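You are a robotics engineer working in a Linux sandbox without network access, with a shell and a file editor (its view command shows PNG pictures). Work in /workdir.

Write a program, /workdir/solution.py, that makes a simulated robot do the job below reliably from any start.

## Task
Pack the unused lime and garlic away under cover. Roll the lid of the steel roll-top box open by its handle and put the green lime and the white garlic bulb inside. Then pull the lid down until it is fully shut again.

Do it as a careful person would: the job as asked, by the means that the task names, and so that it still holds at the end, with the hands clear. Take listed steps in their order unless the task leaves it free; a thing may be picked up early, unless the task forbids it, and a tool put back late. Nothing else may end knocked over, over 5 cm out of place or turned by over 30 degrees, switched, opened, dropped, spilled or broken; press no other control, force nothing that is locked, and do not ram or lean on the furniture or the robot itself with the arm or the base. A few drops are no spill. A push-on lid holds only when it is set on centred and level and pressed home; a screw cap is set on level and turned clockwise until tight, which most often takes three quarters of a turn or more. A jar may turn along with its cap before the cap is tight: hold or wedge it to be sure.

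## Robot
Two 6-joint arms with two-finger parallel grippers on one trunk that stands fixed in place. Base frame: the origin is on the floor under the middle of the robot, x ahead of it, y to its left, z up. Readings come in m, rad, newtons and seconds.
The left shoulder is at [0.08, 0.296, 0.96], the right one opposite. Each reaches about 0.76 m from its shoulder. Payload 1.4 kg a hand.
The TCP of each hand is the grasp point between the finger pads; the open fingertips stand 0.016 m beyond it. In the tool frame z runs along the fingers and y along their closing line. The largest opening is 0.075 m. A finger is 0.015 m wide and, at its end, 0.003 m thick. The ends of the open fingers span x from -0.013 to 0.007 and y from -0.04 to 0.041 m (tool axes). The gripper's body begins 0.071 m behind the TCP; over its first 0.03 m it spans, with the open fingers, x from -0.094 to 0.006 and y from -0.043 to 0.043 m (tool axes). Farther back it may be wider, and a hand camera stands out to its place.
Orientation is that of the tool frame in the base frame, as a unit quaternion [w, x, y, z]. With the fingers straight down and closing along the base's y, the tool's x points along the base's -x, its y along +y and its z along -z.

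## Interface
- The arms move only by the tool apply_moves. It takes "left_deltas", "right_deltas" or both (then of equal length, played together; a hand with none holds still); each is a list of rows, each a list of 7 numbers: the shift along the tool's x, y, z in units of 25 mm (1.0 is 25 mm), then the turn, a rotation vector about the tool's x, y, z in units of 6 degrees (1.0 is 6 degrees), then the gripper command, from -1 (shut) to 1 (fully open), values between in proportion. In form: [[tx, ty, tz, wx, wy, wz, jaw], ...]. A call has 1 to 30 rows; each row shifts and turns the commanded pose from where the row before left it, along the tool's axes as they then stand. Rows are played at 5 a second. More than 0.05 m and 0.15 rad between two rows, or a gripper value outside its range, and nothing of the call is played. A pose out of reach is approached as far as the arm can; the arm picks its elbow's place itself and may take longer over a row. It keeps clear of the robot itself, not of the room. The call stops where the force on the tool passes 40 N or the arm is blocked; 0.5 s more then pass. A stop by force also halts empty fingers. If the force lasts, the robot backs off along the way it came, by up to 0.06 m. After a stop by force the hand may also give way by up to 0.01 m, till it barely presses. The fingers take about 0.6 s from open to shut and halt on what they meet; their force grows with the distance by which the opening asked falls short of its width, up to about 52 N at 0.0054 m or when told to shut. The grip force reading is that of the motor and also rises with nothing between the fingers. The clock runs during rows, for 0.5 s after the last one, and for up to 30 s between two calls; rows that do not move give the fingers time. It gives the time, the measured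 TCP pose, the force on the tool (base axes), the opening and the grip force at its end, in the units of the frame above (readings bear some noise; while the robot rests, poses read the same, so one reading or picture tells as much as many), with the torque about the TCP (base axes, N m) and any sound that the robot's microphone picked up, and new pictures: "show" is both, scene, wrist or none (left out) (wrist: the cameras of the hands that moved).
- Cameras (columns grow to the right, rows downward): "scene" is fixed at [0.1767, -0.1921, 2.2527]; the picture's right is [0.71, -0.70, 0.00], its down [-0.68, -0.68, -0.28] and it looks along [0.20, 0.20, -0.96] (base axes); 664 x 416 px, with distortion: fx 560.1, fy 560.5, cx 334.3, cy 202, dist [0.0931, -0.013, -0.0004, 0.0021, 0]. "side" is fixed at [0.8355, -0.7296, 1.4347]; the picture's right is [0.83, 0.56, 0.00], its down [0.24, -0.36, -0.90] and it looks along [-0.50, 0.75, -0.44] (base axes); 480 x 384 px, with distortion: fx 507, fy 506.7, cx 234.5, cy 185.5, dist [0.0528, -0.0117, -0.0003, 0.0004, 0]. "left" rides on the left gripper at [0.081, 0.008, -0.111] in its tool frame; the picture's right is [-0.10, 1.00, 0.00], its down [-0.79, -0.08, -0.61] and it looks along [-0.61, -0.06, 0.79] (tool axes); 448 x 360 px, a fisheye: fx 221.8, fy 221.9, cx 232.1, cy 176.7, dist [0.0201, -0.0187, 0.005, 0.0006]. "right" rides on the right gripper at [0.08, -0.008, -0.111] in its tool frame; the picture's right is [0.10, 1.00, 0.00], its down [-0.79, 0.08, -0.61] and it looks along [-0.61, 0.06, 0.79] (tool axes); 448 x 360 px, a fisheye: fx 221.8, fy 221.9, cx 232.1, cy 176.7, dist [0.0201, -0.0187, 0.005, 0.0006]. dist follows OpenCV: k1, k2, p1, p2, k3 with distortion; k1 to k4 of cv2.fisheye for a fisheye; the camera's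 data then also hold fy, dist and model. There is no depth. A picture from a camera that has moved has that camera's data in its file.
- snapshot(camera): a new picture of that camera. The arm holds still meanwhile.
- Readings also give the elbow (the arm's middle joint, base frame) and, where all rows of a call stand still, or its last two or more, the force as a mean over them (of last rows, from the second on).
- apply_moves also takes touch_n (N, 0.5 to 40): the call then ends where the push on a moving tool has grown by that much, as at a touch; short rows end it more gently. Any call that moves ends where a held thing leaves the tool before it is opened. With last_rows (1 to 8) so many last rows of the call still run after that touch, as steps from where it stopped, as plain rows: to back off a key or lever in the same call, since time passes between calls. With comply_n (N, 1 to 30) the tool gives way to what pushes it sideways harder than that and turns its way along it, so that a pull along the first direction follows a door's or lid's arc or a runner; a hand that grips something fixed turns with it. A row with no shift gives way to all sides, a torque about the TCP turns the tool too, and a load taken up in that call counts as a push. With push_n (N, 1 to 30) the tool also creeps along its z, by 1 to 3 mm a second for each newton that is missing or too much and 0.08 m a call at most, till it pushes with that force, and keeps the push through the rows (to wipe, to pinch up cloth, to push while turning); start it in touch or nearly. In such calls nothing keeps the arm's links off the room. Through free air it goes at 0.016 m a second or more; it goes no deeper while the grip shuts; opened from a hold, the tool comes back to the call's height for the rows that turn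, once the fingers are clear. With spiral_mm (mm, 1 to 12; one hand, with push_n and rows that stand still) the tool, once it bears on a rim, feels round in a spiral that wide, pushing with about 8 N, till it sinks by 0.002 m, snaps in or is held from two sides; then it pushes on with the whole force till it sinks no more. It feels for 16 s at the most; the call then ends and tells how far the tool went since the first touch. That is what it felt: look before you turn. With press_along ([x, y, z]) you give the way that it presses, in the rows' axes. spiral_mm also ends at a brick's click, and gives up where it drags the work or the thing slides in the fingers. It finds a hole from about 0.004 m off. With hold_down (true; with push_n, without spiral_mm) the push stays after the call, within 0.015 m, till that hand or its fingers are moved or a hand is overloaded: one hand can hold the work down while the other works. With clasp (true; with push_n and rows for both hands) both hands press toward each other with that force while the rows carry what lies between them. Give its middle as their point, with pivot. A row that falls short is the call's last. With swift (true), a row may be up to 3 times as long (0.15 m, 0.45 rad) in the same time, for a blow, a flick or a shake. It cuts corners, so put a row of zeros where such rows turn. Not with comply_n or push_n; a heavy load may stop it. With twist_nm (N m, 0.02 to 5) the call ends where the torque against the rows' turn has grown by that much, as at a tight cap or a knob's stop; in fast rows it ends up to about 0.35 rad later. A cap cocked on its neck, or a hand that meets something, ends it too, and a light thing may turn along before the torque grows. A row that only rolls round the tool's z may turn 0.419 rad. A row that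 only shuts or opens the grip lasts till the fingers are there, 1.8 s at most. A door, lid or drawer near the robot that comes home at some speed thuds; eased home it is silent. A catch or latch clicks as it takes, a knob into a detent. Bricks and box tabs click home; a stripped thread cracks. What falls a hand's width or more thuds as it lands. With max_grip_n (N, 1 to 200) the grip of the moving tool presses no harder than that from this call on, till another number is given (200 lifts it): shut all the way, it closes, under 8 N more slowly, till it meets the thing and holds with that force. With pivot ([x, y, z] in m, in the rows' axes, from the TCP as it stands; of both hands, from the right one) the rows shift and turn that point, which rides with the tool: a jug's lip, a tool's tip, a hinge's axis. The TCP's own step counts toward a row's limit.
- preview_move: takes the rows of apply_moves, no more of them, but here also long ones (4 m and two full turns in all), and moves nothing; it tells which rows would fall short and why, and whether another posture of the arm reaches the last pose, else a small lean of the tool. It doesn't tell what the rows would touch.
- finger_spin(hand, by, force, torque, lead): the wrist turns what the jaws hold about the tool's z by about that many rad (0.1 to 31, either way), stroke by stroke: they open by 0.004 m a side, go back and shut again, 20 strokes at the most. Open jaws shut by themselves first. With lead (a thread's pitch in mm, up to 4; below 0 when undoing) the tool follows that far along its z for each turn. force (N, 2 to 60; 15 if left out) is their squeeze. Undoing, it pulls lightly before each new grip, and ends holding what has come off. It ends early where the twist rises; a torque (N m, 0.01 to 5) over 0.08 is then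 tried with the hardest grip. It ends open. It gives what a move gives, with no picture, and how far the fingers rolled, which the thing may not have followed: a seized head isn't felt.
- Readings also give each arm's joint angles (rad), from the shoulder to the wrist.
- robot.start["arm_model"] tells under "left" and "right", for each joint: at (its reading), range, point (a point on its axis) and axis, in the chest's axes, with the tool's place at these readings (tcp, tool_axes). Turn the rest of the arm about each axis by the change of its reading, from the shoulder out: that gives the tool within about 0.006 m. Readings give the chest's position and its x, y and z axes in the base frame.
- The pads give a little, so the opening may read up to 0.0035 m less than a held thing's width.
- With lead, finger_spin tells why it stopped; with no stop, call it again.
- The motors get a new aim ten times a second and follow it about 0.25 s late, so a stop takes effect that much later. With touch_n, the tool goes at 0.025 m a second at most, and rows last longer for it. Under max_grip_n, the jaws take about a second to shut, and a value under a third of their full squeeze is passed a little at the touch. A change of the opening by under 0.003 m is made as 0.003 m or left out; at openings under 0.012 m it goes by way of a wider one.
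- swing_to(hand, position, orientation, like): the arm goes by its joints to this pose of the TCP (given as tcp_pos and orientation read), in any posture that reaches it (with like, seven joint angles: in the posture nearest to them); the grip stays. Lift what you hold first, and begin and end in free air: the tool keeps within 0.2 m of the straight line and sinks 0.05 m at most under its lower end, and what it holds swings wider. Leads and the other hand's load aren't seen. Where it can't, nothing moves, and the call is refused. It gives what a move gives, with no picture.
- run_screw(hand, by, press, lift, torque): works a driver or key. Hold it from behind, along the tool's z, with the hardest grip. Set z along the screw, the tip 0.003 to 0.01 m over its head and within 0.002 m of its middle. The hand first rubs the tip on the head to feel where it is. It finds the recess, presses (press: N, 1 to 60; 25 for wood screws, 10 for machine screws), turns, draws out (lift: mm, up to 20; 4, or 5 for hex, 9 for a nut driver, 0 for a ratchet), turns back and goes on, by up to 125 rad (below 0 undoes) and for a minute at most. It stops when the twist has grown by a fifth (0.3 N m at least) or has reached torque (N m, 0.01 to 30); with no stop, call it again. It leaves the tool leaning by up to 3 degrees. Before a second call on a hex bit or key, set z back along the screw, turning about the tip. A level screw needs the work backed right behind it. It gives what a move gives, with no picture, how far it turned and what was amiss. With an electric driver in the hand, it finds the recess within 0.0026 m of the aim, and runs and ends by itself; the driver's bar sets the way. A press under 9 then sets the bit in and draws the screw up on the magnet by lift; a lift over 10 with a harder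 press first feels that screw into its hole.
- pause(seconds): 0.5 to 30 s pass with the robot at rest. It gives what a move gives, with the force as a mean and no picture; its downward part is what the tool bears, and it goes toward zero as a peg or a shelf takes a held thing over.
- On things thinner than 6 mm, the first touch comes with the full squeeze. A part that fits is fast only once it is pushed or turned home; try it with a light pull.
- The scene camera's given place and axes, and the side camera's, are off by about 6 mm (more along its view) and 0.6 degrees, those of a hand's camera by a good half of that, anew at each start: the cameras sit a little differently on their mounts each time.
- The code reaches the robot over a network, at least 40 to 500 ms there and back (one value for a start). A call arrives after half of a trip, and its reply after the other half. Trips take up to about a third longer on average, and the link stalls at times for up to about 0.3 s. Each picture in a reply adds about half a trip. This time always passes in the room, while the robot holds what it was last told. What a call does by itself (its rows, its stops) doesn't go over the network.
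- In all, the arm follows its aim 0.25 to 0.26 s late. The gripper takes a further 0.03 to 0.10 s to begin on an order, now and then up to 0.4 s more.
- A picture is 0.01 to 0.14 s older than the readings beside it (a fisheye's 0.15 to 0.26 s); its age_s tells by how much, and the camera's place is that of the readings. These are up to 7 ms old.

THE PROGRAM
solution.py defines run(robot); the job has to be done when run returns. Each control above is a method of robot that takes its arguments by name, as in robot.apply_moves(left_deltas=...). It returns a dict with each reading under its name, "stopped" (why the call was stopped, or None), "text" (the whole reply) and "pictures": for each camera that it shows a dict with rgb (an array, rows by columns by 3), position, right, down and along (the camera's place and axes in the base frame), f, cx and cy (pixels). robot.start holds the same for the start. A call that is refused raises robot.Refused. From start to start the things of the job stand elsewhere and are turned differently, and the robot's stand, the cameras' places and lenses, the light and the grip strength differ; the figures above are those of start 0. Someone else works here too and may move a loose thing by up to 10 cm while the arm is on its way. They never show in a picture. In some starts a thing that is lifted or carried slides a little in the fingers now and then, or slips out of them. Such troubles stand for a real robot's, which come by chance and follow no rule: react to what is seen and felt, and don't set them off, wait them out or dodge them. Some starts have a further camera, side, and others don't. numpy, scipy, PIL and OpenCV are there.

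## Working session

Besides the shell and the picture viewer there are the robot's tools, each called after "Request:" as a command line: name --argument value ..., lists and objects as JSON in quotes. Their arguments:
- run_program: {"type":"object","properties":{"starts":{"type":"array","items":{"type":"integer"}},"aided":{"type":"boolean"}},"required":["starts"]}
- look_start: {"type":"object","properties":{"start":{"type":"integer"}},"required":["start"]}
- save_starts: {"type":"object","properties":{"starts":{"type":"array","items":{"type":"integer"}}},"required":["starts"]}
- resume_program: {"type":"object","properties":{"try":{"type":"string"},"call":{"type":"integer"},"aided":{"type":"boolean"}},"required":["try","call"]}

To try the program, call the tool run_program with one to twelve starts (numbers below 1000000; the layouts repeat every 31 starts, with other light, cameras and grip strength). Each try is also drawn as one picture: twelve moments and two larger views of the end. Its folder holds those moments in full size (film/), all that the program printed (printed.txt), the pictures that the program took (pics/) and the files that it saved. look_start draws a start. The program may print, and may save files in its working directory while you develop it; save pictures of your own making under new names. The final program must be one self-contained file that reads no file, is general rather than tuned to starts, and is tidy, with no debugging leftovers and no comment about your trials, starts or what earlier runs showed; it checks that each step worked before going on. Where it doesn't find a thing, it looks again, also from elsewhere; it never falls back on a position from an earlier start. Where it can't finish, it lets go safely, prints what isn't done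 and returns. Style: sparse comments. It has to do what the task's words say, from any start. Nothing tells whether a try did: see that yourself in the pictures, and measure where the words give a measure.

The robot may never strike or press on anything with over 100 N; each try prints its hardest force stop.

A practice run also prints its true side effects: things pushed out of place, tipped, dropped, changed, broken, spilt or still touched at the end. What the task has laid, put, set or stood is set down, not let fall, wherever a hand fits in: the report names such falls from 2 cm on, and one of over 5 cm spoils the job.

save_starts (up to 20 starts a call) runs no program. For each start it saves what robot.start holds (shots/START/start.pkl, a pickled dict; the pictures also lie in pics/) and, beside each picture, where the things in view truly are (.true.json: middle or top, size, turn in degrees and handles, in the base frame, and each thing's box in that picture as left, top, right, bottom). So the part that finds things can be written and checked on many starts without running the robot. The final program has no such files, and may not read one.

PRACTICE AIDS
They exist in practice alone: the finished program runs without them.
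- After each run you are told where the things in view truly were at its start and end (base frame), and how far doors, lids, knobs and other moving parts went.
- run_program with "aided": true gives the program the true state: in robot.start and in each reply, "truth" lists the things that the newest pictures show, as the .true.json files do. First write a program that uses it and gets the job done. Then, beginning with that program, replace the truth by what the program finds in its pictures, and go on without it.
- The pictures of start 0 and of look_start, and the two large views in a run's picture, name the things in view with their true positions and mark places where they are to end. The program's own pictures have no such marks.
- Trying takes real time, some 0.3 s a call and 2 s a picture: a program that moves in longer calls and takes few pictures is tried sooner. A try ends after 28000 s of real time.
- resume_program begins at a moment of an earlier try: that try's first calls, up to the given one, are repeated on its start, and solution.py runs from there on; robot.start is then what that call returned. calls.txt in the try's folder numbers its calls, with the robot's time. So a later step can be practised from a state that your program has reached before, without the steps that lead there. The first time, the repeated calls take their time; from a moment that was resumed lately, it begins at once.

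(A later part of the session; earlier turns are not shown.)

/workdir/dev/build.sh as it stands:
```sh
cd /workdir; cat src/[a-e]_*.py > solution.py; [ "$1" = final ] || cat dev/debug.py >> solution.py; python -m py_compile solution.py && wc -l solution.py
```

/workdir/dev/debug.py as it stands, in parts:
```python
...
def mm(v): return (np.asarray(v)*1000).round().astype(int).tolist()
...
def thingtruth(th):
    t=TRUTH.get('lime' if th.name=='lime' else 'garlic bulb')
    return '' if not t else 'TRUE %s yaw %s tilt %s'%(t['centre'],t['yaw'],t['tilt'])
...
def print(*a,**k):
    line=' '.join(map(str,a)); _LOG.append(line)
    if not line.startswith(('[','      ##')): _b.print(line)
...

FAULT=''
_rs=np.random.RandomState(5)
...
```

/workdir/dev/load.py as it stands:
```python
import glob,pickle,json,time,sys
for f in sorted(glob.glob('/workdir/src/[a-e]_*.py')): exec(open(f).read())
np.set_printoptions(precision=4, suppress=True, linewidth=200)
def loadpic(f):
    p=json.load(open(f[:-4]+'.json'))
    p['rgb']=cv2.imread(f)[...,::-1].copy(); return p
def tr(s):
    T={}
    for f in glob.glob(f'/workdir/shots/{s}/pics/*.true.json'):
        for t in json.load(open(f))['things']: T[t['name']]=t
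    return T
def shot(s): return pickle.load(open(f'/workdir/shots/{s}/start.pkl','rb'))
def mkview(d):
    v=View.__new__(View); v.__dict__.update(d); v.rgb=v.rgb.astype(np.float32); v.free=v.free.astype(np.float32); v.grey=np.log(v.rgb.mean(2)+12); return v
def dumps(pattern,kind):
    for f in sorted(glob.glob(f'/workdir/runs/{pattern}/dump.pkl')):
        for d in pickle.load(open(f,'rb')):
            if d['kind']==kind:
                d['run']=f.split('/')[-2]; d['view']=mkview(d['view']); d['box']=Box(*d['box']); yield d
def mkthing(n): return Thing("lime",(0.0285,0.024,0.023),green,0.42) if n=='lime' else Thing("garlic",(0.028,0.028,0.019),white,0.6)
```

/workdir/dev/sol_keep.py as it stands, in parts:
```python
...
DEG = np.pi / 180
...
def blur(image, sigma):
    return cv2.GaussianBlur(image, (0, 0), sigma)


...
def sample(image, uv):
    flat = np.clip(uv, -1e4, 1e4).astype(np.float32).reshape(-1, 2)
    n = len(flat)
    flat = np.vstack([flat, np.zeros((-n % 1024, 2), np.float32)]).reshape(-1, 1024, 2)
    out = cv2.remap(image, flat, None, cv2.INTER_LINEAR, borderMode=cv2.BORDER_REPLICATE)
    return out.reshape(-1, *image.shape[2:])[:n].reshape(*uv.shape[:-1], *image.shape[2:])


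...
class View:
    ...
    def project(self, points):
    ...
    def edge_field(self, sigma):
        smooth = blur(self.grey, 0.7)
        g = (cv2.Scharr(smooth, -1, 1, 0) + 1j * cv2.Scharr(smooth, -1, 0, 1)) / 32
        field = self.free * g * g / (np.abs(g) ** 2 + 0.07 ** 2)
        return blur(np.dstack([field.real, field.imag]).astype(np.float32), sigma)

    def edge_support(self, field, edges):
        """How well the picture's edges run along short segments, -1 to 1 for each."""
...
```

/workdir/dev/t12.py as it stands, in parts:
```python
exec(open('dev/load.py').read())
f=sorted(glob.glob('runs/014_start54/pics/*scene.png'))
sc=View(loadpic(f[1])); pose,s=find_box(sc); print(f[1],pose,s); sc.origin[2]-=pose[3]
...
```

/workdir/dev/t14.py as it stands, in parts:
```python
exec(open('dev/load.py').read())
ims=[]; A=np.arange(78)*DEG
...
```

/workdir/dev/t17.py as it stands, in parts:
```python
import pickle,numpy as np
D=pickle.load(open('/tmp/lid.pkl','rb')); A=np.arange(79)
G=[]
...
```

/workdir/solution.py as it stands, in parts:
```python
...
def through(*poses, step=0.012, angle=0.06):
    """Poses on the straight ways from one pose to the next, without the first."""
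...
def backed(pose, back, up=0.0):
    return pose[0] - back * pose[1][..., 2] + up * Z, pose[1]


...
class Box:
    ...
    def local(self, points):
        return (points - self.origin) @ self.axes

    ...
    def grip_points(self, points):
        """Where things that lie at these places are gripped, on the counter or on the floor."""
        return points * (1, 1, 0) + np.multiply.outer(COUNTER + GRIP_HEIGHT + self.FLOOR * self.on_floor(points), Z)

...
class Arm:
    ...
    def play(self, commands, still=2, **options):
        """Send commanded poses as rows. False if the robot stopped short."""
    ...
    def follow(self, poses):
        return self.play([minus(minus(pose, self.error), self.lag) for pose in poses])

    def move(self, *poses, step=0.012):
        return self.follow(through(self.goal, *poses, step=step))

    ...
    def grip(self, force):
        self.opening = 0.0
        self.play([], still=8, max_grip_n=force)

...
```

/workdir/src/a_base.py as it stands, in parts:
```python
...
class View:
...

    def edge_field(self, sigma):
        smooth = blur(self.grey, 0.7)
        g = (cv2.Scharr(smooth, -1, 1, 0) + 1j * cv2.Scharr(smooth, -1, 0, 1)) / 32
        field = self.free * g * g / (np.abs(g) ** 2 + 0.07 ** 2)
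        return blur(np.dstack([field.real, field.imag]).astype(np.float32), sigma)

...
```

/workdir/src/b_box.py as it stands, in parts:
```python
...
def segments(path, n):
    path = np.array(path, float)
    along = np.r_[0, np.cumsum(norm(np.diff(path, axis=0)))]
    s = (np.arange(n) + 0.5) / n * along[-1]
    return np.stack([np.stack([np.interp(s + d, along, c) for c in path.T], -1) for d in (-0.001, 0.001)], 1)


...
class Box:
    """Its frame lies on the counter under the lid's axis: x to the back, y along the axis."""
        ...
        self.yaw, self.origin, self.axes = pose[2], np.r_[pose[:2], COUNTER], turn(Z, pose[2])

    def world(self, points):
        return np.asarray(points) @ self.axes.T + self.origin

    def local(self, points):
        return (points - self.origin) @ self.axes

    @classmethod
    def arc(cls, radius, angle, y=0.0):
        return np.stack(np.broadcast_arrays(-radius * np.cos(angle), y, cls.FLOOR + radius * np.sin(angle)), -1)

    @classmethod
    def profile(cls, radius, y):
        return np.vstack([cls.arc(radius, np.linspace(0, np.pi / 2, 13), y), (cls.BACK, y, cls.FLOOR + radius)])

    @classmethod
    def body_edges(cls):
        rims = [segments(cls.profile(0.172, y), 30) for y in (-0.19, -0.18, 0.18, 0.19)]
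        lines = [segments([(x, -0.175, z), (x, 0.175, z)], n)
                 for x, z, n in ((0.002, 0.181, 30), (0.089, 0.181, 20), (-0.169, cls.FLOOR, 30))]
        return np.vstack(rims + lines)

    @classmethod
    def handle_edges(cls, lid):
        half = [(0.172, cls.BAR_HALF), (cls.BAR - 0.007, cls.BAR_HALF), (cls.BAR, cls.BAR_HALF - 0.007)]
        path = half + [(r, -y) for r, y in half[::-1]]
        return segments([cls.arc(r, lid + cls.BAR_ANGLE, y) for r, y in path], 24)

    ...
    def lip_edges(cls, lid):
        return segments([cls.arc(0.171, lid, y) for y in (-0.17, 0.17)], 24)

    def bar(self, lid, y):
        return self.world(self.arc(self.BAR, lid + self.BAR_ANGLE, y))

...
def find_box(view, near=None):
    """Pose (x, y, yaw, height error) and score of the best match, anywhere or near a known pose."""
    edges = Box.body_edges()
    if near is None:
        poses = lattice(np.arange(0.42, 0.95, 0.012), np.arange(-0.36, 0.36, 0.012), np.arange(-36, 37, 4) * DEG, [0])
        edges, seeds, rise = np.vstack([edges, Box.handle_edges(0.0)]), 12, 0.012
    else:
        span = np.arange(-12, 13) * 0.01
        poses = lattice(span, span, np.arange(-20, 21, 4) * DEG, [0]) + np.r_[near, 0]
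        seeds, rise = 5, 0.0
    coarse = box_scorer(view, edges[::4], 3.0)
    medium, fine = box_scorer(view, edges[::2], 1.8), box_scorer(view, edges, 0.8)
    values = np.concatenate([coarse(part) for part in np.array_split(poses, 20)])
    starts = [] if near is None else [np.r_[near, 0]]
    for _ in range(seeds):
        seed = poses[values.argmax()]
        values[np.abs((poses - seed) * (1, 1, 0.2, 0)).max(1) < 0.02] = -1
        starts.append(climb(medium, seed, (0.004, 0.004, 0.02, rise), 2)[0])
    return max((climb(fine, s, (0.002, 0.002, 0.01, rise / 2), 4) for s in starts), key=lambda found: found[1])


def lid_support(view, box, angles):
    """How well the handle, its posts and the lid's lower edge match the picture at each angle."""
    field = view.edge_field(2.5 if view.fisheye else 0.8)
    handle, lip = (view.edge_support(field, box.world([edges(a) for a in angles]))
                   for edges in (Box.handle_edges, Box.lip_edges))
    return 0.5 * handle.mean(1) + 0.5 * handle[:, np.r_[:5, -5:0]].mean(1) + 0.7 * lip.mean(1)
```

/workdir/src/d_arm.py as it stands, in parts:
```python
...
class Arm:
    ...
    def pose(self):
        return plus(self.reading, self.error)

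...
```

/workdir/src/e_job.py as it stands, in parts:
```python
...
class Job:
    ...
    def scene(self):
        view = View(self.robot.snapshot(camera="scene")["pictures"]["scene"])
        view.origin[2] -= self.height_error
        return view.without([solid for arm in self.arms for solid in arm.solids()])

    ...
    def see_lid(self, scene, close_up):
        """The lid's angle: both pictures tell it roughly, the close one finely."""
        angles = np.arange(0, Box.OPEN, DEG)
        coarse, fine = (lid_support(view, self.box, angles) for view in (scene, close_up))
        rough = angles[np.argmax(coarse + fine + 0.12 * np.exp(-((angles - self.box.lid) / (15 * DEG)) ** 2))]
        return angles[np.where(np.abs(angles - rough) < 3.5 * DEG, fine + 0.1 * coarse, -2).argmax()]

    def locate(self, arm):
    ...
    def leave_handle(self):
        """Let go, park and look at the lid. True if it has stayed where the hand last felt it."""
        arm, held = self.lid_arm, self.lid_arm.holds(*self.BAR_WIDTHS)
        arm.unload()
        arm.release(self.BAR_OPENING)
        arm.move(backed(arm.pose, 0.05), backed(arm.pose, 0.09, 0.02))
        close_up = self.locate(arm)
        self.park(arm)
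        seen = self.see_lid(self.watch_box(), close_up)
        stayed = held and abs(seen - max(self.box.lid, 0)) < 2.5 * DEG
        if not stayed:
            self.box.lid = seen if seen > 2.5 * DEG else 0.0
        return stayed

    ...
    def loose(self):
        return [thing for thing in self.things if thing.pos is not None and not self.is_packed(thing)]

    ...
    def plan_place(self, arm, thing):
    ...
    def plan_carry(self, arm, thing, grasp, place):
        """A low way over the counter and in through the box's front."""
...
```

View /tmp/m.png

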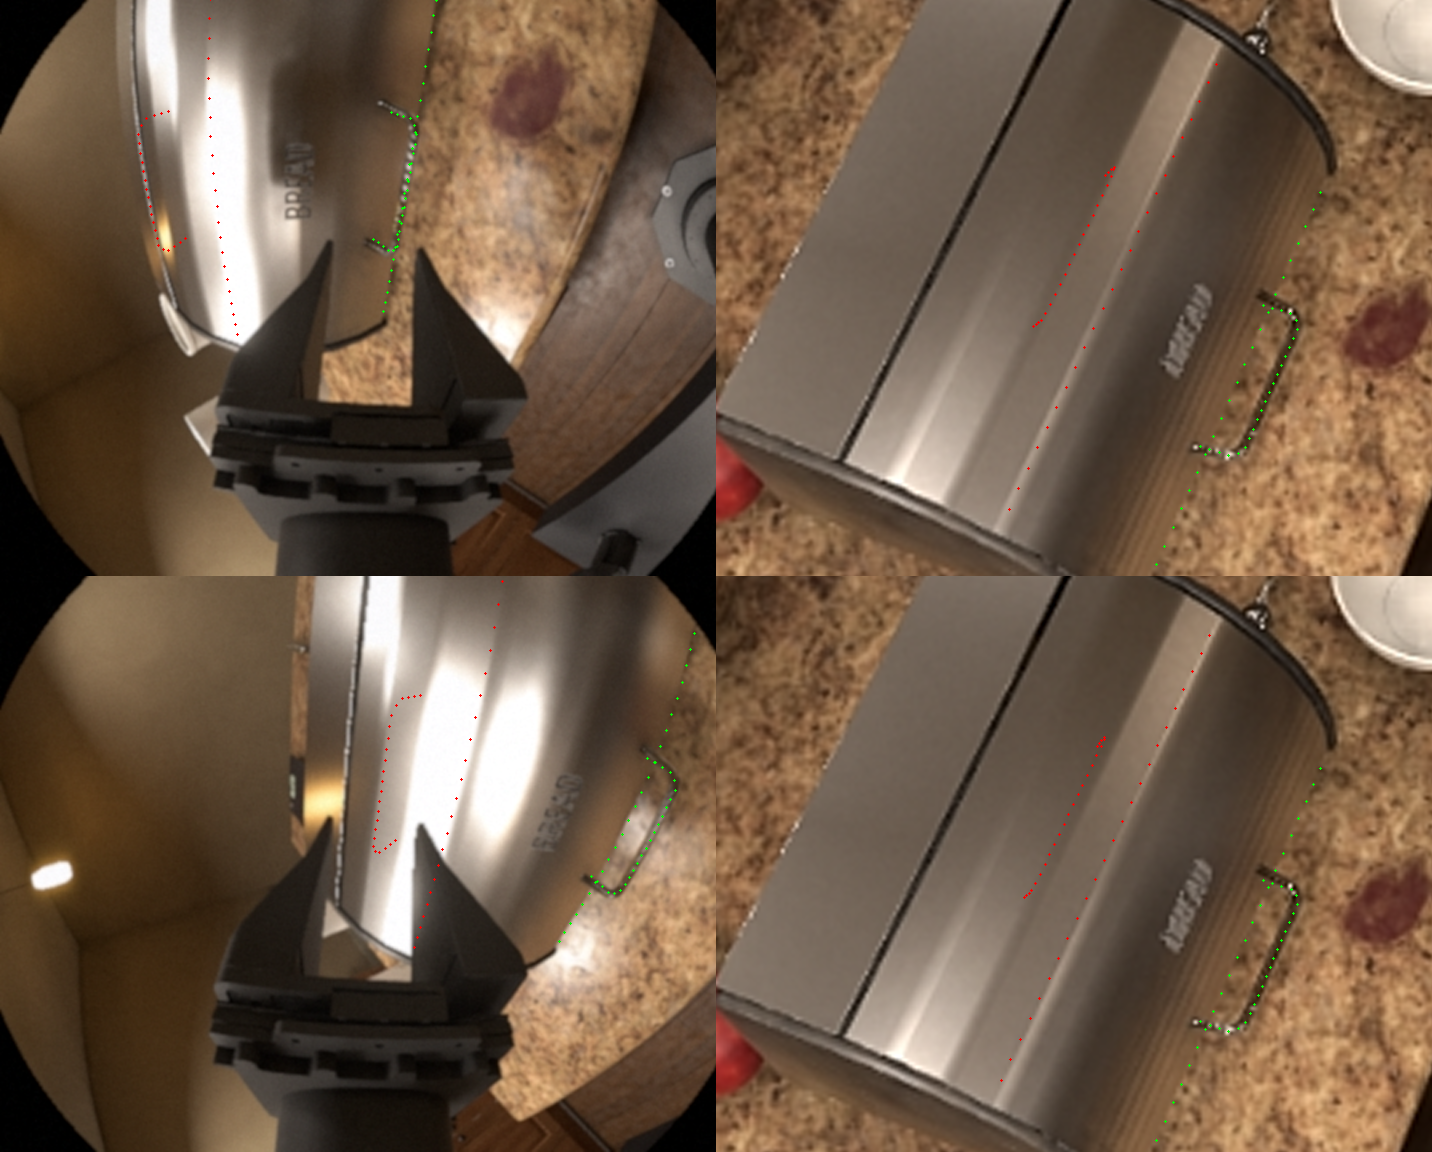

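```bash
cd /workdir; cat > dev/t15.py <<'EOF'
exec(open('dev/load.py').read())
A=np.arange(0,78)*DEG
def parts(v,box):
    edges=box.world(np.array([Box.handle_edges(a) for a in A]))
    rim=box.world(np.array([Box.lip_edges(a) for a in A]))
    cont=box.world(np.array([np.vstack([segments([Box.arc(Box.BAR,a+Box.BAR_ANGLE,w*y) for y in (0.068,0.11)],6) for w in (1,-1)]) for a in A]))
    sg=2.5 if v.fisheye else 0.8
    f=v.edge_field(sg); s=v.edge_support(f,edges); posts=np.r_[:5,-5:0]
    sm=blur(v.grey,0.7); g2=(cv2.Scharr(sm,-1,1,0)**2+cv2.Scharr(sm,-1,0,1)**2)/1024
    e=blur(v.free*g2/(g2+0.07**2),sg)
    en=lambda E: sample(e,v.project(E).mean(-2))
    return dict(bar=s[:,5:-5].mean(1),post=s[:,posts].mean(1),lip=v.edge_support(f,rim).mean(1),cont=v.edge_support(f,cont).mean(1),
                ebar=en(edges)[:,5:-5].mean(1),epost=en(edges)[:,posts].mean(1),econt=en(cont).mean(1))
D=[]
for d in dumps('0*','lid'):
    true=d['T']['now'] if d['T'] else None
    if true is None:
        if d['run'] in('014_start54',) or d['run']<'010': continue
        true=max(d['box'].lid/DEG,0)
    D.append((d['run'],d['n'],d['view'].fisheye,true,parts(d['view'],d['box'])))
for f in sorted(glob.glob('shots/*/start.pkl')):
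    v=View(pickle.load(open(f,'rb'))['pictures']['scene']); pose,s=find_box(v); v.origin[2]-=pose[3]
    D.append((f,0,False,0.0,parts(v,Box(pose))))
pickle.dump(D,open('/tmp/lid.pkl','wb')); print(len(D))
EOF
python dev/t15.py; cat > dev/t16.py <<'EOF'
import pickle,numpy as np
from scipy.optimize import minimize
D=pickle.load(open('/tmp/lid.pkl','rb')); K=['bar','post','lip','cont','ebar','epost','econt']; A=np.arange(78)
def rep(fish,w,name):
    e=[];m=[]
    for run,n,f,true,p in D:
        if f!=fish: continue
        s=sum(a*p[k] for a,k in zip(w,K)); e.append(s.argmax()-true); off=np.abs(A-true); m.append(s[off<=2.5].max()-s[off>8].max())
    e=np.array(e);m=np.array(m)
    print('w' if fish else 's',np.round(w,2),len(e),'bad',(abs(e)>3.5).sum(),np.sort(e[abs(e)>5.5]).round(),'rms %.2f'%np.sqrt((e[abs(e)<=3.5]**2).mean()),'margin',np.percentile(m,[0,5,25,50]).round(2))
for fish in (True,False):
    F=np.array([[p[k] for k in K] for r,n,f,t,p in D if f==fish]); T=np.array([t for r,n,f,t,p in D if f==fish])
    ok=np.abs(A-T[:,None])<=(1.5 if fish else 3)
    def loss(w):
        s=np.einsum('k,nka->na',w,F); s=np.exp(s-s.max(1,keepdims=True)); return -np.log((s*ok).sum(1)/s.sum(1)+1e-12).mean()+0.001*w@w
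    w=minimize(loss,np.zeros(7)).x; rep(fish,w/np.abs(w).sum()*1.7,'fit')
    for w in ([.29,.71,.7,0,0,0,0],[.3,.7,.5,-.3,0,0,0],[0,.5,.5,0,.5,0,-.5],[0,0,.5,0,.5,.5,-.5],[0,.5,.4,-.3,.6,0,0]): rep(fish,np.array(w),'')
EOF
python dev/t16.py
```

```text
291
w [ 0.03  0.23  0.34 -0.08  0.4   0.43 -0.18] 125 bad 1 [-13.] rms 0.64 margin [-0.    0.06  0.21  0.29]
w [0.29 0.71 0.7  0.   0.   0.   0.  ] 125 bad 20 [-18. -13. -13. -13. -13. -12. -12. -12. -11. -11.  -8.  -8.   9.   9.
  10.  10.  10.  11.  22.  26.] rms 0.67 margin [-0.17 -0.07  0.1   0.2 ]
w [ 0.3  0.7  0.5 -0.3  0.   0.   0. ] 125 bad 16 [-13. -13. -12. -11. -11.   9.   9.   9.  10.  10.  10.  10.  11.  22.
  22.  26.] rms 0.85 margin [-0.18 -0.07  0.08  0.17]
w [ 0.   0.5  0.5  0.   0.5  0.  -0.5] 125 bad 0 [] rms 0.79 margin [0.01 0.04 0.16 0.25]
w [ 0.   0.   0.5  0.   0.5  0.5 -0.5] 125 bad 0 [] rms 0.69 margin [0.02 0.12 0.26 0.33]
w [ 0.   0.5  0.4 -0.3  0.6  0.   0. ] 125 bad 4 [-14. -13. -13.  26.] rms 0.72 margin [-0.07  0.05  0.17  0.23]
s [ 0.04  0.34  0.13 -0.11  0.44  0.47 -0.17] 166 bad 15 [ 7.  7. 12.] rms 1.55 margin [-0.05  0.11  0.27  0.37]
s [0.29 0.71 0.7  0.   0.   0.   0.  ] 166 bad 52 [-56.   7.   7.  12.  12.  14.  23.  33.  43.  43.  44.  47.  47.  55.
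  55.  55.  55.  55.  56.  56.  56.  56.  56.  56.  56.  56.  56.  56.
  56.  56.  56.  56.  56.  56.  57.  57.  57.  57.] rms 1.61 margin [-0.35 -0.3   0.02  0.15]
s [ 0.3  0.7  0.5 -0.3  0.   0.   0. ] 166 bad 42 [ 7.  7. 12. 13. 43. 43. 44. 48. 55. 55. 55. 55. 56. 56. 56. 56. 56. 56.
 56.] rms 1.70 margin [-0.21 -0.13  0.1   0.2 ]
s [ 0.   0.5  0.5  0.   0.5  0.  -0.5] 166 bad 25 [ 7.  7. 12. 44. 55. 55. 55. 55. 56. 56. 56. 56. 56.] rms 1.65 margin [-0.12 -0.04  0.16  0.26]
s [ 0.   0.   0.5  0.   0.5  0.5 -0.5] 166 bad 17 [ 8.  8. 45. 46.] rms 1.62 margin [-0.1   0.09  0.21  0.32]
s [ 0.   0.5  0.4 -0.3  0.6  0.   0. ] 166 bad 19 [ 7.  8. 13.] rms 1.72 margin [-0.1   0.1   0.21  0.29]
```

```bash
cd /workdir; python - <<'EOF'
s=open('dev/t16.py').read()
s=s[:s.index('for fish in (True,False):')]
exec(s)
for fish in (True,False):
    for w in ([0,.3,.25,0,.4,.45,0],[0,.3,.25,0,.4,.45,-.3],[0,.3,.3,0,.45,.45,-.3],[0,0,.3,0,.5,.5,-.3],[0,0,.3,0,.5,.5,0],[0,0.3,.3,0,.58,.42,-.3]): rep(fish,np.array(w),'')
EOF
```

```text
w [0.   0.3  0.25 0.   0.4  0.45 0.  ] 125 bad 7 [-13. -13. -13. -13. -12. -12.  26.] rms 0.60 margin [-0.17  0.01  0.18  0.25]
w [ 0.    0.3   0.25  0.    0.4   0.45 -0.3 ] 125 bad 2 [-13. -12.] rms 0.70 margin [-0.04  0.07  0.19  0.28]
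w [ 0.    0.3   0.3   0.    0.45  0.45 -0.3 ] 125 bad 2 [-13. -12.] rms 0.67 margin [-0.02  0.07  0.21  0.3 ]
w [ 0.   0.   0.3  0.   0.5  0.5 -0.3] 125 bad 0 [] rms 0.66 margin [0.02 0.08 0.23 0.3 ]
w [0.  0.  0.3 0.  0.5 0.5 0. ] 125 bad 5 [-13. -13. -12. -12.  38.] rms 0.58 margin [-0.05  0.01  0.18  0.24]
w [ 0.    0.3   0.3   0.    0.58  0.42 -0.3 ] 125 bad 3 [-13. -13. -12.] rms 0.67 margin [-0.02  0.05  0.23  0.32]
s [0.   0.3  0.25 0.   0.4  0.45 0.  ] 166 bad 22 [ 7.  7. 12. 77. 77. 77. 77. 77. 77. 77. 77. 77.] rms 1.44 margin [-0.05 -0.02  0.18  0.28]
s [ 0.    0.3   0.25  0.    0.4   0.45 -0.3 ] 166 bad 14 [ 7.  7. 12.] rms 1.45 margin [-0.05  0.11  0.27  0.35]
s [ 0.    0.3   0.3   0.    0.45  0.45 -0.3 ] 166 bad 14 [ 7.  7. 12.] rms 1.50 margin [-0.05  0.11  0.27  0.37]
s [ 0.   0.   0.3  0.   0.5  0.5 -0.3] 166 bad 15 [ 8.  8. 46. 46.] rms 1.59 margin [-0.05  0.04  0.18  0.3 ]
s [0.  0.  0.3 0.  0.5 0.5 0. ] 166 bad 30 [ 8. 46. 46. 55. 76. 76. 77. 77. 77. 77. 77. 77. 77. 77. 77. 77. 77. 77.
 77. 77. 77. 77.] rms 1.46 margin [-0.12 -0.05  0.06  0.2 ]
s [ 0.    0.3   0.3   0.    0.58  0.42 -0.3 ] 166 bad 13 [ 8.  8. 12.] rms 1.53 margin [-0.05  0.11  0.29  0.4 ]
```

```bash
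cd /workdir; python - <<'EOF'
def rep(a,b):
    global s
    assert s.count(a)==1,(s.count(a),a)
    s=s.replace(a,b)
p='src/a_base.py'; s=open(p).read()
rep('''    def edge_field(self, sigma):
        smooth = blur(self.grey, 0.7)
        g = (cv2.Scharr(smooth, -1, 1, 0) + 1j * cv2.Scharr(smooth, -1, 0, 1)) / 32
        field = self.free * g * g / (np.abs(g) ** 2 + 0.07 ** 2)
        return''','''    def edges(self):
        """Each pixel's edge strength, 0 to 1, as a complex number of twice the gradient's angle."""
        smooth = blur(self.grey, 0.7)
        g = (cv2.Scharr(smooth, -1, 1, 0) + 1j * cv2.Scharr(smooth, -1, 0, 1)) / 32
        return self.free * g * g / (np.abs(g) ** 2 + 0.07 ** 2)

    def edge_field(self, sigma):
        field = self.edges()
        return''')
open(p,'w').write(s)
p='src/b_box.py'; s=open(p).read()
s=s[:s.index('def lid_support(')]+'''def lid_support(view, box, angles):
    """How well each angle fits: edges on the handle and along the lid's lip, none beside the handle."""
    def placed(edges):
        return box.local_lid(edges, angles)

    def density(edges):
        return sample(busy, view.project(edges.mean(-2))).mean(1)

    sigma = 2.5 if view.fisheye else 0.8
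    field, busy = view.edge_field(sigma), blur(np.float32(np.abs(view.edges())), sigma)
    handle, beside, lip = (box.on_lid(edges, angles) for edges in (Box.handle_edges(), Box.beside_edges(), Box.lip_edges()))
    posts = handle[:, np.r_[:5, -5:0]]
    aligned = view.edge_support(field, posts).mean(1) + view.edge_support(field, lip).mean(1)
    return aligned + 1.5 * (density(handle[:, 5:-5]) + density(posts)) - density(beside)

'''
rep('''    def placed(edges):
        return box.local_lid(edges, angles)

''','')
rep('''    handle, beside, lip = (box.on_lid(edges, angles) for edges in (Box.handle_edges(), Box.beside_edges(), Box.lip_edges()))
''','''    handle, beside, lip = (box.world(np.array(edges)) for edges in zip(*map(Box.lid_edges, angles)))
''')
i=s.index("    @classmethod\n    def handle_edges"); j=s.index("    def bar(self")
s=s[:i]+'''    @classmethod
    def lid_edges(cls, lid):
        """Segments along the handle, along the bar's line beyond its ends, and along the lid's lip."""
        angle = lid + cls.BAR_ANGLE
        half = [(0.172, cls.BAR_HALF), (cls.BAR - 0.007, cls.BAR_HALF), (cls.BAR, cls.BAR_HALF - 0.007)]
        handle = [cls.arc(r, angle, y) for r, y in half + [(r, -y) for r, y in half[::-1]]]
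        beside = [segments(cls.arc(cls.BAR, angle, way * np.array([0.068, 0.11])), 6) for way in (1, -1)]
        return segments(handle, 24), np.vstack(beside), segments(cls.arc(0.171, lid, np.array([-0.17, 0.17])), 24)

'''+s[j:]
rep("Box.handle_edges(0.0)","Box.lid_edges(0.0)[0]")
open(p,'w').write(s)
p='src/e_job.py'; s=open(p).read()
rep('''        """The lid's angle: both pictures tell it roughly, the close one finely."""
        angles = np.arange(0, Box.OPEN, DEG)
        coarse, fine = (lid_support(view, self.box, angles) for view in (scene, close_up))
        rough = angles[np.argmax(coarse + fine + 0.12 * np.exp(-((angles - self.box.lid) / (15 * DEG)) ** 2))]
        return angles[np.where(np.abs(angles - rough) < 3.5 * DEG, fine + 0.1 * coarse, -2).argmax()]
''','''        """The lid's angle, roughly by both pictures and finely by the close one. A lid stays put or falls shut."""
        angles = np.arange(0, Box.OPEN, DEG)
        far, near = (lid_support(view, self.box, angles) for view in (scene, close_up))
        likely = np.maximum(np.exp(-((angles - self.box.lid) / (15 * DEG)) ** 2), angles == 0)
        rough = angles[np.argmax(far + near + 0.5 * likely)]
        return angles[np.where(np.abs(angles - rough) < 3.5 * DEG, near + 0.1 * far, -np.inf).argmax()]
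''')
open(p,'w').write(s)
EOF
cat > dev/t18.py <<'EOF'
exec(open('dev/load.py').read())
class J: see_lid=Job.see_lid
prev=None; E=[]; M=[]; A=np.arange(0,Box.OPEN,DEG)
for d in dumps('0[12]*','lid'):
    if prev and prev['run']==d['run'] and prev['view'].fisheye and not d['view'].fisheye and d['n']-prev['n']<4:
        true=d['T']['now'] if d['T'] else 0.0
        j=J(); j.box=d['box']
        s=lid_support(d['view'],j.box,A)+lid_support(prev['view'],j.box,A); o=abs(A/DEG-true); M.append(round(s[o<2.5].max()-s[o>6].max(),2))
        j.box.lid=(true+6)*DEG
        E.append((round(true),float(round(j.see_lid(d['view'],prev['view'])/DEG-true,1))))
    prev=d
print(sorted(E)); print(np.sort(M))
EOF
python dev/t18.py
```

```text
[(0, 0.0), (0, 0.0), (0, 0.0), (0, 0.0), (0, 0.0), (0, 0.0), (0, 0.0), (0, 0.0), (0, 0.0), (0, 0.0), (0, 0.0), (0, 0.0), (0, 0.0), (0, 0.0), (0, 0.0), (0, 0.0), (0, 0.0), (0, 0.0), (0, 0.0), (0, 0.0), (0, 0.0), (0, 0.0), (0, 0.0), (0, 1.0), (0, 1.0), (0, 1.0), (0, 1.0), (0, 1.0), (0, 1.0), (0, 1.0), (0, 1.0), (0, 1.0), (0, 1.0), (0, 1.0), (0, 1.0), (0, 1.0), (0, 1.0), (0, 2.0), (0, 35.0), (10, -0.5), (14, 0.0), (20, 0.3), (21, -0.1), (23, -0.4), (25, -0.3), (28, -0.2), (31, 0.1), (34, -0.8), (34, 0.1), (36, -0.7), (36, -0.5), (39, -0.3), (45, 0.3), (47, 0.7), (49, -0.6), (52, 0.2), (54, 0.0), (56, -0.8), (56, -0.7), (56, 0.9), (59, -0.2), (60, -0.6), (61, -0.4), (62, 0.2), (63, -0.8)]
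[-3.11  1.04  1.3   1.31  1.33  1.34  1.38  1.45  1.59  1.59  1.72  1.92  1.97  1.97  2.01  2.05  2.07  2.2   2.21  2.28  2.35  2.36  2.37  2.53  2.55  2.6   2.62  2.64  2.64  2.64  2.67  2.69  2.69
  2.73  2.74  2.78  2.83  2.84  2.85  2.85  2.86  2.87  2.9   2.9   2.91  2.92  2.93  2.94  2.96  2.99  3.01  3.02  3.03  3.03  3.03  3.04  3.09  3.19  3.2   3.27  3.38  3.39  3.4   3.55  3.58]
```

```bash
cd /workdir; sed -i 's/abs(seen - max(self.box.lid, 0)) < 2.5 \* DEG/abs(seen - max(self.box.lid, 0)) < 3.5 * DEG/; s/seen if seen > 2.5 \* DEG/seen if seen > 3.5 * DEG/' src/e_job.py
cat >> dev/debug.py <<'EOF'
if 'drop' in FAULT:
    _carry=Job.carry; _st=dict(on=None,done={})
    def carry(s,arm,t):
        k=_st['done'].get(t.name,0); _st['done'][t.name]=k+1
        if k<1:
            _,place=s.plan_place(arm,t); _,way=s.plan_carry(arm,t,arm.pose,place)
            path=through(arm.goal,*way); f=(abs(t.pos[1])*1e3)%1*0.8+0.15
            n=max(2,int(f*len(path))); arm.follow(path[:n]); arm.opening=0.075; arm.play([],still=3)
            arm.move(backed(arm.goal,0.05,0.0)); arm.grip(15)
            print('[ FAULT dropped',t.name,'at %.2f'%f,mm(s.box.local(path[n-1][0])),thingtruth(t)); t.pos=s.box.grip_points(arm.pose[0]); return False
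        return _carry(s,arm,t)
    Job.carry=carry
if 'moved' in FAULT:
    _plan=Job.plan; _seen=set()
    def plan(s):
        for t in s.loose():
            if t.name not in _seen:
                o=_plan(s)
                if o[0] is not t: continue
                _seen.add(t.name); a=(abs(t.pos[0])*1e3)%1*6.28; d=0.02+(abs(t.pos[1])*1e3)%1*0.06
                t.pos=t.pos+np.array([-abs(np.cos(a))*d*0.5,np.sin(a)*d,0]); print('[ FAULT moved',t.name,mm(t.pos)); return o
        return _plan(s)
    Job.plan=plan
EOF
sh dev/build.sh; sed -i "s/^FAULT=''/FAULT='drop moved'/" solution.py
```

```text
1271 solution.py
```

Request:
run_program --starts '[103,104,105,106,107,108]' --aided true

```text
start 103: the program ran to its end; ended at 314 s after 167 calls; force stops 0; side effects: none; picture: runs/021_start103/film.png
truly, at the start (base frame, m): steel roll-top box lid middle [0.565, -0.059, 1.026], turned to -0.0 degrees (shut 0.0, open 78.0); lime middle [0.435, 0.16, 0.933], turned -33.0 degrees; garlic bulb middle [0.409, -0.211, 0.936], turned -64.0 degrees; prep bowl middle [0.475, -0.37, 0.944], turned 90.0 degrees; teaspoon middle [0.595, -0.35, 0.917], turned 94.0 degrees; chopping board leaf middle [0.468, -0.669, 0.919], turned to -0.0 degrees (shut 180.0, open 0.0); top utensil unit drawer middle [0.591, -0.548, 0.779], slid to 0.0 (shut 0.0, open 0.47); left pantry cupboard door middle [0.395, 0.273, 0.51], turned to 0.0 degrees (shut 0.0, open 108.0); kitchen roll middle [0.65, 0.37, 1.025], turned 90.0 degrees; second utensil unit drawer middle [0.591, -0.548, 0.635], slid to 0.0 (shut 0.0, open 0.47)
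truly, at the end (base frame, m): steel roll-top box lid middle [0.569, -0.058, 1.026], turned to -0.0 degrees (shut 0.0, open 78.0); lime middle [0.583, 0.017, 0.943], turned 12.0 degrees; bread bin top [0.645, -0.059, 0.92], turned -91.0 degrees; garlic bulb middle [0.571, -0.131, 0.946], turned -77.0 degrees; prep bowl middle [0.475, -0.37, 0.944], turned 90.0 degrees; chopping board leaf middle [0.468, -0.669, 0.919], turned to -0.0 degrees (shut 180.0, open 0.0); teaspoon middle [0.595, -0.35, 0.917], turned 94.0 degrees; kitchen roll middle [0.65, 0.37, 1.025], turned 90.0 degrees; top utensil unit drawer middle [0.591, -0.548, 0.779], slid to 0.0 (shut 0.0, open 0.47)
truly, parts that move: steel roll-top box lid turns from 0 (shut) to 78 (open) degrees: -0 at the start, -0 to 62.9 on the way, -0 at the end; chopping board leaf turns from 180 (shut) to 0 (open) degrees: -0 at the start, -0 to -0 on the way, -0 at the end; top utensil unit drawer slides from 0 (shut) to 470 (open) mm: 0 at the start, 0 to 0 on the way, 0 at the end; left pantry cupboard door turns from 0 (shut) to 108 (open) degrees: 0 at the start, 0 to 0 on the way, 0 at the end; second utensil unit drawer slides from 0 (shut) to 470 (open) mm: 0 at the start, 0 to 0 on the way, 0 at the end; right pantry cupboard door turns from 0 (shut) to 108 (open) degrees: 0 at the start, 0 to 0 on the way, 0 at the end
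The lime and the garlic are in the box and its lid is shut.
END calls 167 time 313.8

start 104: the program ran to its end; ended at 370 s after 192 calls; force stops 0; side effects: none; picture: runs/021_start104/film.png
truly, at the start (base frame, m): steel roll-top box lid middle [0.565, -0.008, 1.026], turned to -0.0 degrees (shut 0.0, open 78.0); lime middle [0.471, 0.256, 0.933], turned -139.0 degrees; garlic bulb middle [0.383, -0.174, 0.936], turned -72.0 degrees; prep bowl middle [0.475, -0.32, 0.944], turned 90.0 degrees; chopping board leaf middle [0.468, -0.619, 0.919], turned to -0.0 degrees (shut 180.0, open 0.0); teaspoon middle [0.595, -0.3, 0.917], turned 94.0 degrees; top utensil unit drawer middle [0.591, -0.498, 0.779], slid to 0.0 (shut 0.0, open 0.47); left pantry cupboard door middle [0.395, 0.323, 0.51], turned to 0.0 degrees (shut 0.0, open 108.0); second utensil unit drawer middle [0.591, -0.498, 0.635], slid to 0.0 (shut 0.0, open 0.47); kitchen roll middle [0.65, 0.42, 1.025], turned 90.0 degrees; folding chopping board middle [0.644, -0.617, 0.919], turned 90.0 degrees; steel roll-top box middle [0.631, -0.008, 1.002], turned -90.0 degrees
truly, at the end (base frame, m): steel roll-top box lid middle [0.57, -0.007, 1.026], turned to -0.0 degrees (shut 0.0, open 78.0); lime middle [0.595, 0.068, 0.943], turned -149.0 degrees; bread bin top [0.645, -0.008, 0.92], turned -91.0 degrees; garlic bulb middle [0.598, -0.084, 0.946], turned -91.0 degrees; prep bowl middle [0.475, -0.32, 0.944], turned 90.0 degrees; chopping board leaf middle [0.468, -0.619, 0.919], turned to -0.0 degrees (shut 180.0, open 0.0); teaspoon middle [0.595, -0.3, 0.917], turned 94.0 degrees; kitchen roll middle [0.65, 0.42, 1.025], turned 90.0 degrees; top utensil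 unit drawer middle [0.591, -0.498, 0.779], slid to 0.0 (shut 0.0, open 0.47); folding chopping board middle [0.644, -0.617, 0.919], turned 90.0 degrees
truly, parts that move: steel roll-top box lid turns from 0 (shut) to 78 (open) degrees: -0 at the start, -0 to 63.7 on the way, -0 at the end; chopping board leaf turns from 180 (shut) to 0 (open) degrees: -0 at the start, -0 to -0 on the way, -0 at the end; top utensil unit drawer slides from 0 (shut) to 470 (open) mm: 0 at the start, 0 to 0 on the way, 0 at the end; left pantry cupboard door turns from 0 (shut) to 108 (open) degrees: 0 at the start, 0 to 0 on the way, 0 at the end; second utensil unit drawer slides from 0 (shut) to 470 (open) mm: 0 at the start, 0 to 0 on the way, 0 at the end; right pantry cupboard door turns from 0 (shut) to 108 (open) degrees: 0 at the start, 0 to 0 on the way, 0 at the end
The lime and the garlic are in the box and its lid is shut.
END calls 192 time 369.4

start 105: the program ran to its end; ended at 388 s after 192 calls; force stops 0; side effects: none; picture: runs/021_start105/film.png
truly, at the start (base frame, m): steel roll-top box lid middle [0.565, -0.001, 1.026], turned to -0.0 degrees (shut 0.0, open 78.0); lime middle [0.42, 0.135, 0.933], turned -87.0 degrees; garlic bulb middle [0.424, -0.122, 0.936], turned -100.0 degrees; prep bowl middle [0.475, -0.32, 0.944], turned 90.0 degrees; teaspoon middle [0.595, -0.3, 0.917], turned 94.0 degrees; left pantry cupboard door middle [0.395, 0.323, 0.51], turned to 0.0 degrees (shut 0.0, open 108.0); top utensil unit drawer middle [0.591, -0.498, 0.779], slid to 0.0 (shut 0.0, open 0.47); chopping board leaf middle [0.468, -0.619, 0.919], turned to -0.0 degrees (shut 180.0, open 0.0); kitchen roll middle [0.65, 0.42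, 1.025], turned 90.0 degrees; steel roll-top box middle [0.631, -0.001, 1.002], turned -90.0 degrees; right pantry cupboard door middle [0.395, -0.021, 0.51], turned to 0.0 degrees (shut 0.0, open 108.0)
truly, at the end (base frame, m): steel roll-top box lid middle [0.57, -0.001, 1.026], turned to -0.0 degrees (shut 0.0, open 78.0); lime middle [0.613, 0.065, 0.943], turned -65.0 degrees; garlic bulb middle [0.6, -0.075, 0.946], turned -137.0 degrees; prep bowl middle [0.475, -0.32, 0.944], turned 90.0 degrees; chopping board leaf middle [0.468, -0.619, 0.919], turned to -0.0 degrees (shut 180.0, open 0.0); kitchen roll middle [0.65, 0.42, 1.025], turned 90.0 degrees; teaspoon middle [0.595, -0.3, 0.917], turned 94.0 degrees; top utensil unit drawer middle [0.591, -0.498, 0.779], slid to 0.0 (shut 0.0, open 0.47); folding chopping board middle [0.644, -0.617, 0.919], turned 90.0 degrees
truly, parts that move: steel roll-top box lid turns from 0 (shut) to 78 (open) degrees: -0 at the start, -0 to 63.5 on the way, -0 at the end; left pantry cupboard door turns from 0 (shut) to 108 (open) degrees: 0 at the start, 0 to 0 on the way, 0 at the end; top utensil unit drawer slides from 0 (shut) to 470 (open) mm: 0 at the start, 0 to 0 on the way, 0 at the end; chopping board leaf turns from 180 (shut) to 0 (open) degrees: -0 at the start, -0 to -0 on the way, -0 at the end; right pantry cupboard door turns from 0 (shut) to 108 (open) degrees: 0 at the start, 0 to 0 on the way, 0 at the end
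The lime and the garlic are in the box and its lid is shut.
END calls 192 time 387.1

start 106: the program ran to its end; ended at 379 s after 163 calls; force stops 0; side effects: none; picture: runs/021_start106/film.png
truly, at the start (base frame, m): steel roll-top box lid middle [0.565, -0.043, 1.026], turned to -0.0 degrees (shut 0.0, open 78.0); lime middle [0.433, 0.118, 0.933], turned -33.0 degrees; garlic bulb middle [0.439, -0.165, 0.936], turned -126.0 degrees; prep bowl middle [0.475, -0.37, 0.944], turned 90.0 degrees; teaspoon middle [0.595, -0.35, 0.917], turned 94.0 degrees; left pantry cupboard door middle [0.395, 0.273, 0.51], turned to 0.0 degrees (shut 0.0, open 108.0); kitchen roll middle [0.65, 0.37, 1.025], turned 90.0 degrees; steel roll-top box middle [0.631, -0.043, 1.002], turned -90.0 degrees; right pantry cupboard door middle [0.395, -0.071, 0.51], turned to 0.0 degrees (shut 0.0, open 108.0); top utensil unit drawer middle [0.591, -0.548, 0.779], slid to 0.0 (shut 0.0, open 0.47)
truly, at the end (base frame, m): steel roll-top box lid middle [0.569, -0.042, 1.026], turned to -0.0 degrees (shut 0.0, open 78.0); lime middle [0.589, 0.024, 0.943], turned 10.0 degrees; bread bin top [0.645, -0.043, 0.92], turned -91.0 degrees; garlic bulb middle [0.581, -0.119, 0.946], turned -154.0 degrees; prep bowl middle [0.475, -0.37, 0.944], turned 90.0 degrees; chopping board leaf middle [0.468, -0.669, 0.919], turned to -0.0 degrees (shut 180.0, open 0.0); teaspoon middle [0.595, -0.35, 0.917], turned 94.0 degrees; kitchen roll middle [0.65, 0.37, 1.025], turned 90.0 degrees; top utensil unit drawer middle [0.591, -0.548, 0.779], slid to 0.0 (shut 0.0, open 0.47)
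truly, parts that move: steel roll-top box lid turns from 0 (shut) to 78 (open) degrees: -0 at the start, -0 to 63.1 on the way, -0 at the end; left pantry cupboard door turns from 0 (shut) to 108 (open) degrees: 0 at the start, 0 to 0 on the way, 0 at the end; right pantry cupboard door turns from 0 (shut) to 108 (open) degrees: 0 at the start, 0 to 0 on the way, 0 at the end; top utensil unit drawer slides from 0 (shut) to 470 (open) mm: 0 at the start, 0 to 0 on the way, 0 at the end; chopping board leaf turns from 180 (shut) to 0 (open) degrees: -0 at the start, -0 to -0 on the way, -0 at the end
The lime and the garlic are in the box and its lid is shut.
END calls 163 time 377.9

start 107: the program ran to its end; ended at 423 s after 189 calls; force stops 0; side effects: none; picture: runs/021_start107/film.png
truly, at the start (base frame, m): steel roll-top box lid middle [0.565, -0.017, 1.026], turned to -0.0 degrees (shut 0.0, open 78.0); lime middle [0.446, 0.166, 0.933], turned 59.0 degrees; garlic bulb middle [0.414, -0.143, 0.936], turned 152.0 degrees; prep bowl middle [0.475, -0.37, 0.944], turned 90.0 degrees; teaspoon middle [0.595, -0.35, 0.917], turned 94.0 degrees; left pantry cupboard door middle [0.395, 0.273, 0.51], turned to 0.0 degrees (shut 0.0, open 108.0); kitchen roll middle [0.65, 0.37, 1.025], turned 90.0 degrees; right pantry cupboard door middle [0.395, -0.071, 0.51], turned to 0.0 degrees (shut 0.0, open 108.0); top utensil unit drawer middle [0.591, -0.548, 0.779], slid to 0.0 (shut 0.0, open 0.47); steel roll-top box middle [0.631, -0.017, 1.002], turned -90.0 degrees
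truly, at the end (base frame, m): steel roll-top box lid middle [0.571, -0.016, 1.026], turned to -0.0 degrees (shut 0.0, open 78.0); lime middle [0.584, 0.041, 0.943], turned 22.0 degrees; bread bin top [0.646, -0.017, 0.92], turned -91.0 degrees; garlic bulb middle [0.588, -0.087, 0.946], turned 127.0 degrees; prep bowl middle [0.475, -0.37, 0.944], turned 90.0 degrees; chopping board leaf middle [0.468, -0.669, 0.919], turned to -0.0 degrees (shut 180.0, open 0.0); teaspoon middle [0.595, -0.35, 0.917], turned 94.0 degrees; kitchen roll middle [0.65, 0.37, 1.025], turned 90.0 degrees; top utensil unit drawer middle [0.591, -0.548, 0.779], slid to 0.0 (shut 0.0, open 0.47)
truly, parts that move: steel roll-top box lid turns from 0 (shut) to 78 (open) degrees: -0 at the start, -0 to 63.4 on the way, -0 at the end; left pantry cupboard door turns from 0 (shut) to 108 (open) degrees: 0 at the start, 0 to 0 on the way, 0 at the end; right pantry cupboard door turns from 0 (shut) to 108 (open) degrees: 0 at the start, 0 to 0 on the way, 0 at the end; top utensil unit drawer slides from 0 (shut) to 470 (open) mm: 0 at the start, 0 to 0 on the way, 0 at the end; chopping board leaf turns from 180 (shut) to 0 (open) degrees: -0 at the start, -0 to -0 on the way, -0 at the end
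The lime and the garlic are in the box and its lid is shut.
END calls 189 time 422.5

start 108: the program ran to its end; ended at 310 s after 163 calls; force stops 0; side effects: none; picture: runs/021_start108/film.png
truly, at the start (base frame, m): steel roll-top box lid middle [0.515, 0.022, 1.026], turned to -0.0 degrees (shut 0.0, open 78.0); lime middle [0.377, 0.158, 0.933], turned -23.0 degrees; garlic bulb middle [0.352, -0.169, 0.936], turned 10.0 degrees; prep bowl middle [0.425, -0.37, 0.944], turned 90.0 degrees; chopping board leaf middle [0.418, -0.669, 0.919], turned to -0.0 degrees (shut 180.0, open 0.0); kitchen roll middle [0.6, 0.37, 1.025], turned 90.0 degrees; teaspoon middle [0.545, -0.35, 0.917], turned 94.0 degrees; top utensil unit drawer middle [0.541, -0.548, 0.779], slid to 0.0 (shut 0.0, open 0.47); steel roll-top box middle [0.581, 0.022, 1.002], turned -90.0 degrees; folding chopping board middle [0.594, -0.667, 0.919], turned 90.0 degrees
truly, at the end (base frame, m): steel roll-top box lid middle [0.52, 0.022, 1.026], turned to -0.0 degrees (shut 0.0, open 78.0); lime middle [0.536, 0.085, 0.943], turned 16.0 degrees; garlic bulb middle [0.515, -0.052, 0.946], turned -13.0 degrees; prep bowl middle [0.425, -0.37, 0.944], turned 90.0 degrees; chopping board leaf middle [0.418, -0.669, 0.919], turned to -0.0 degrees (shut 180.0, open 0.0); teaspoon middle [0.545, -0.35, 0.917], turned 94.0 degrees; kitchen roll middle [0.6, 0.37, 1.025], turned 90.0 degrees; top utensil unit drawer middle [0.541, -0.548, 0.779], slid to 0.0 (shut 0.0, open 0.47); folding chopping board middle [0.594, -0.667, 0.919], turned 90.0 degrees
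truly, parts that move: steel roll-top box lid turns from 0 (shut) to 78 (open) degrees: -0 at the start, -0 to 63.3 on the way, -0 at the end; chopping board leaf turns from 180 (shut) to 0 (open) degrees: -0 at the start, -0 to -0 on the way, -0 at the end; top utensil unit drawer slides from 0 (shut) to 470 (open) mm: 0 at the start, 0 to 0 on the way, 0 at the end; right pantry cupboard door turns from 0 (shut) to 108 (open) degrees: 0 at the start, 0 to 0 on the way, 0 at the end; left pantry cupboard door turns from 0 (shut) to 108 (open) degrees: 0 at the start, 0 to 0 on the way, 0 at the end
The lime and the garlic are in the box and its lid is shut.
END calls 163 time 309.9
```

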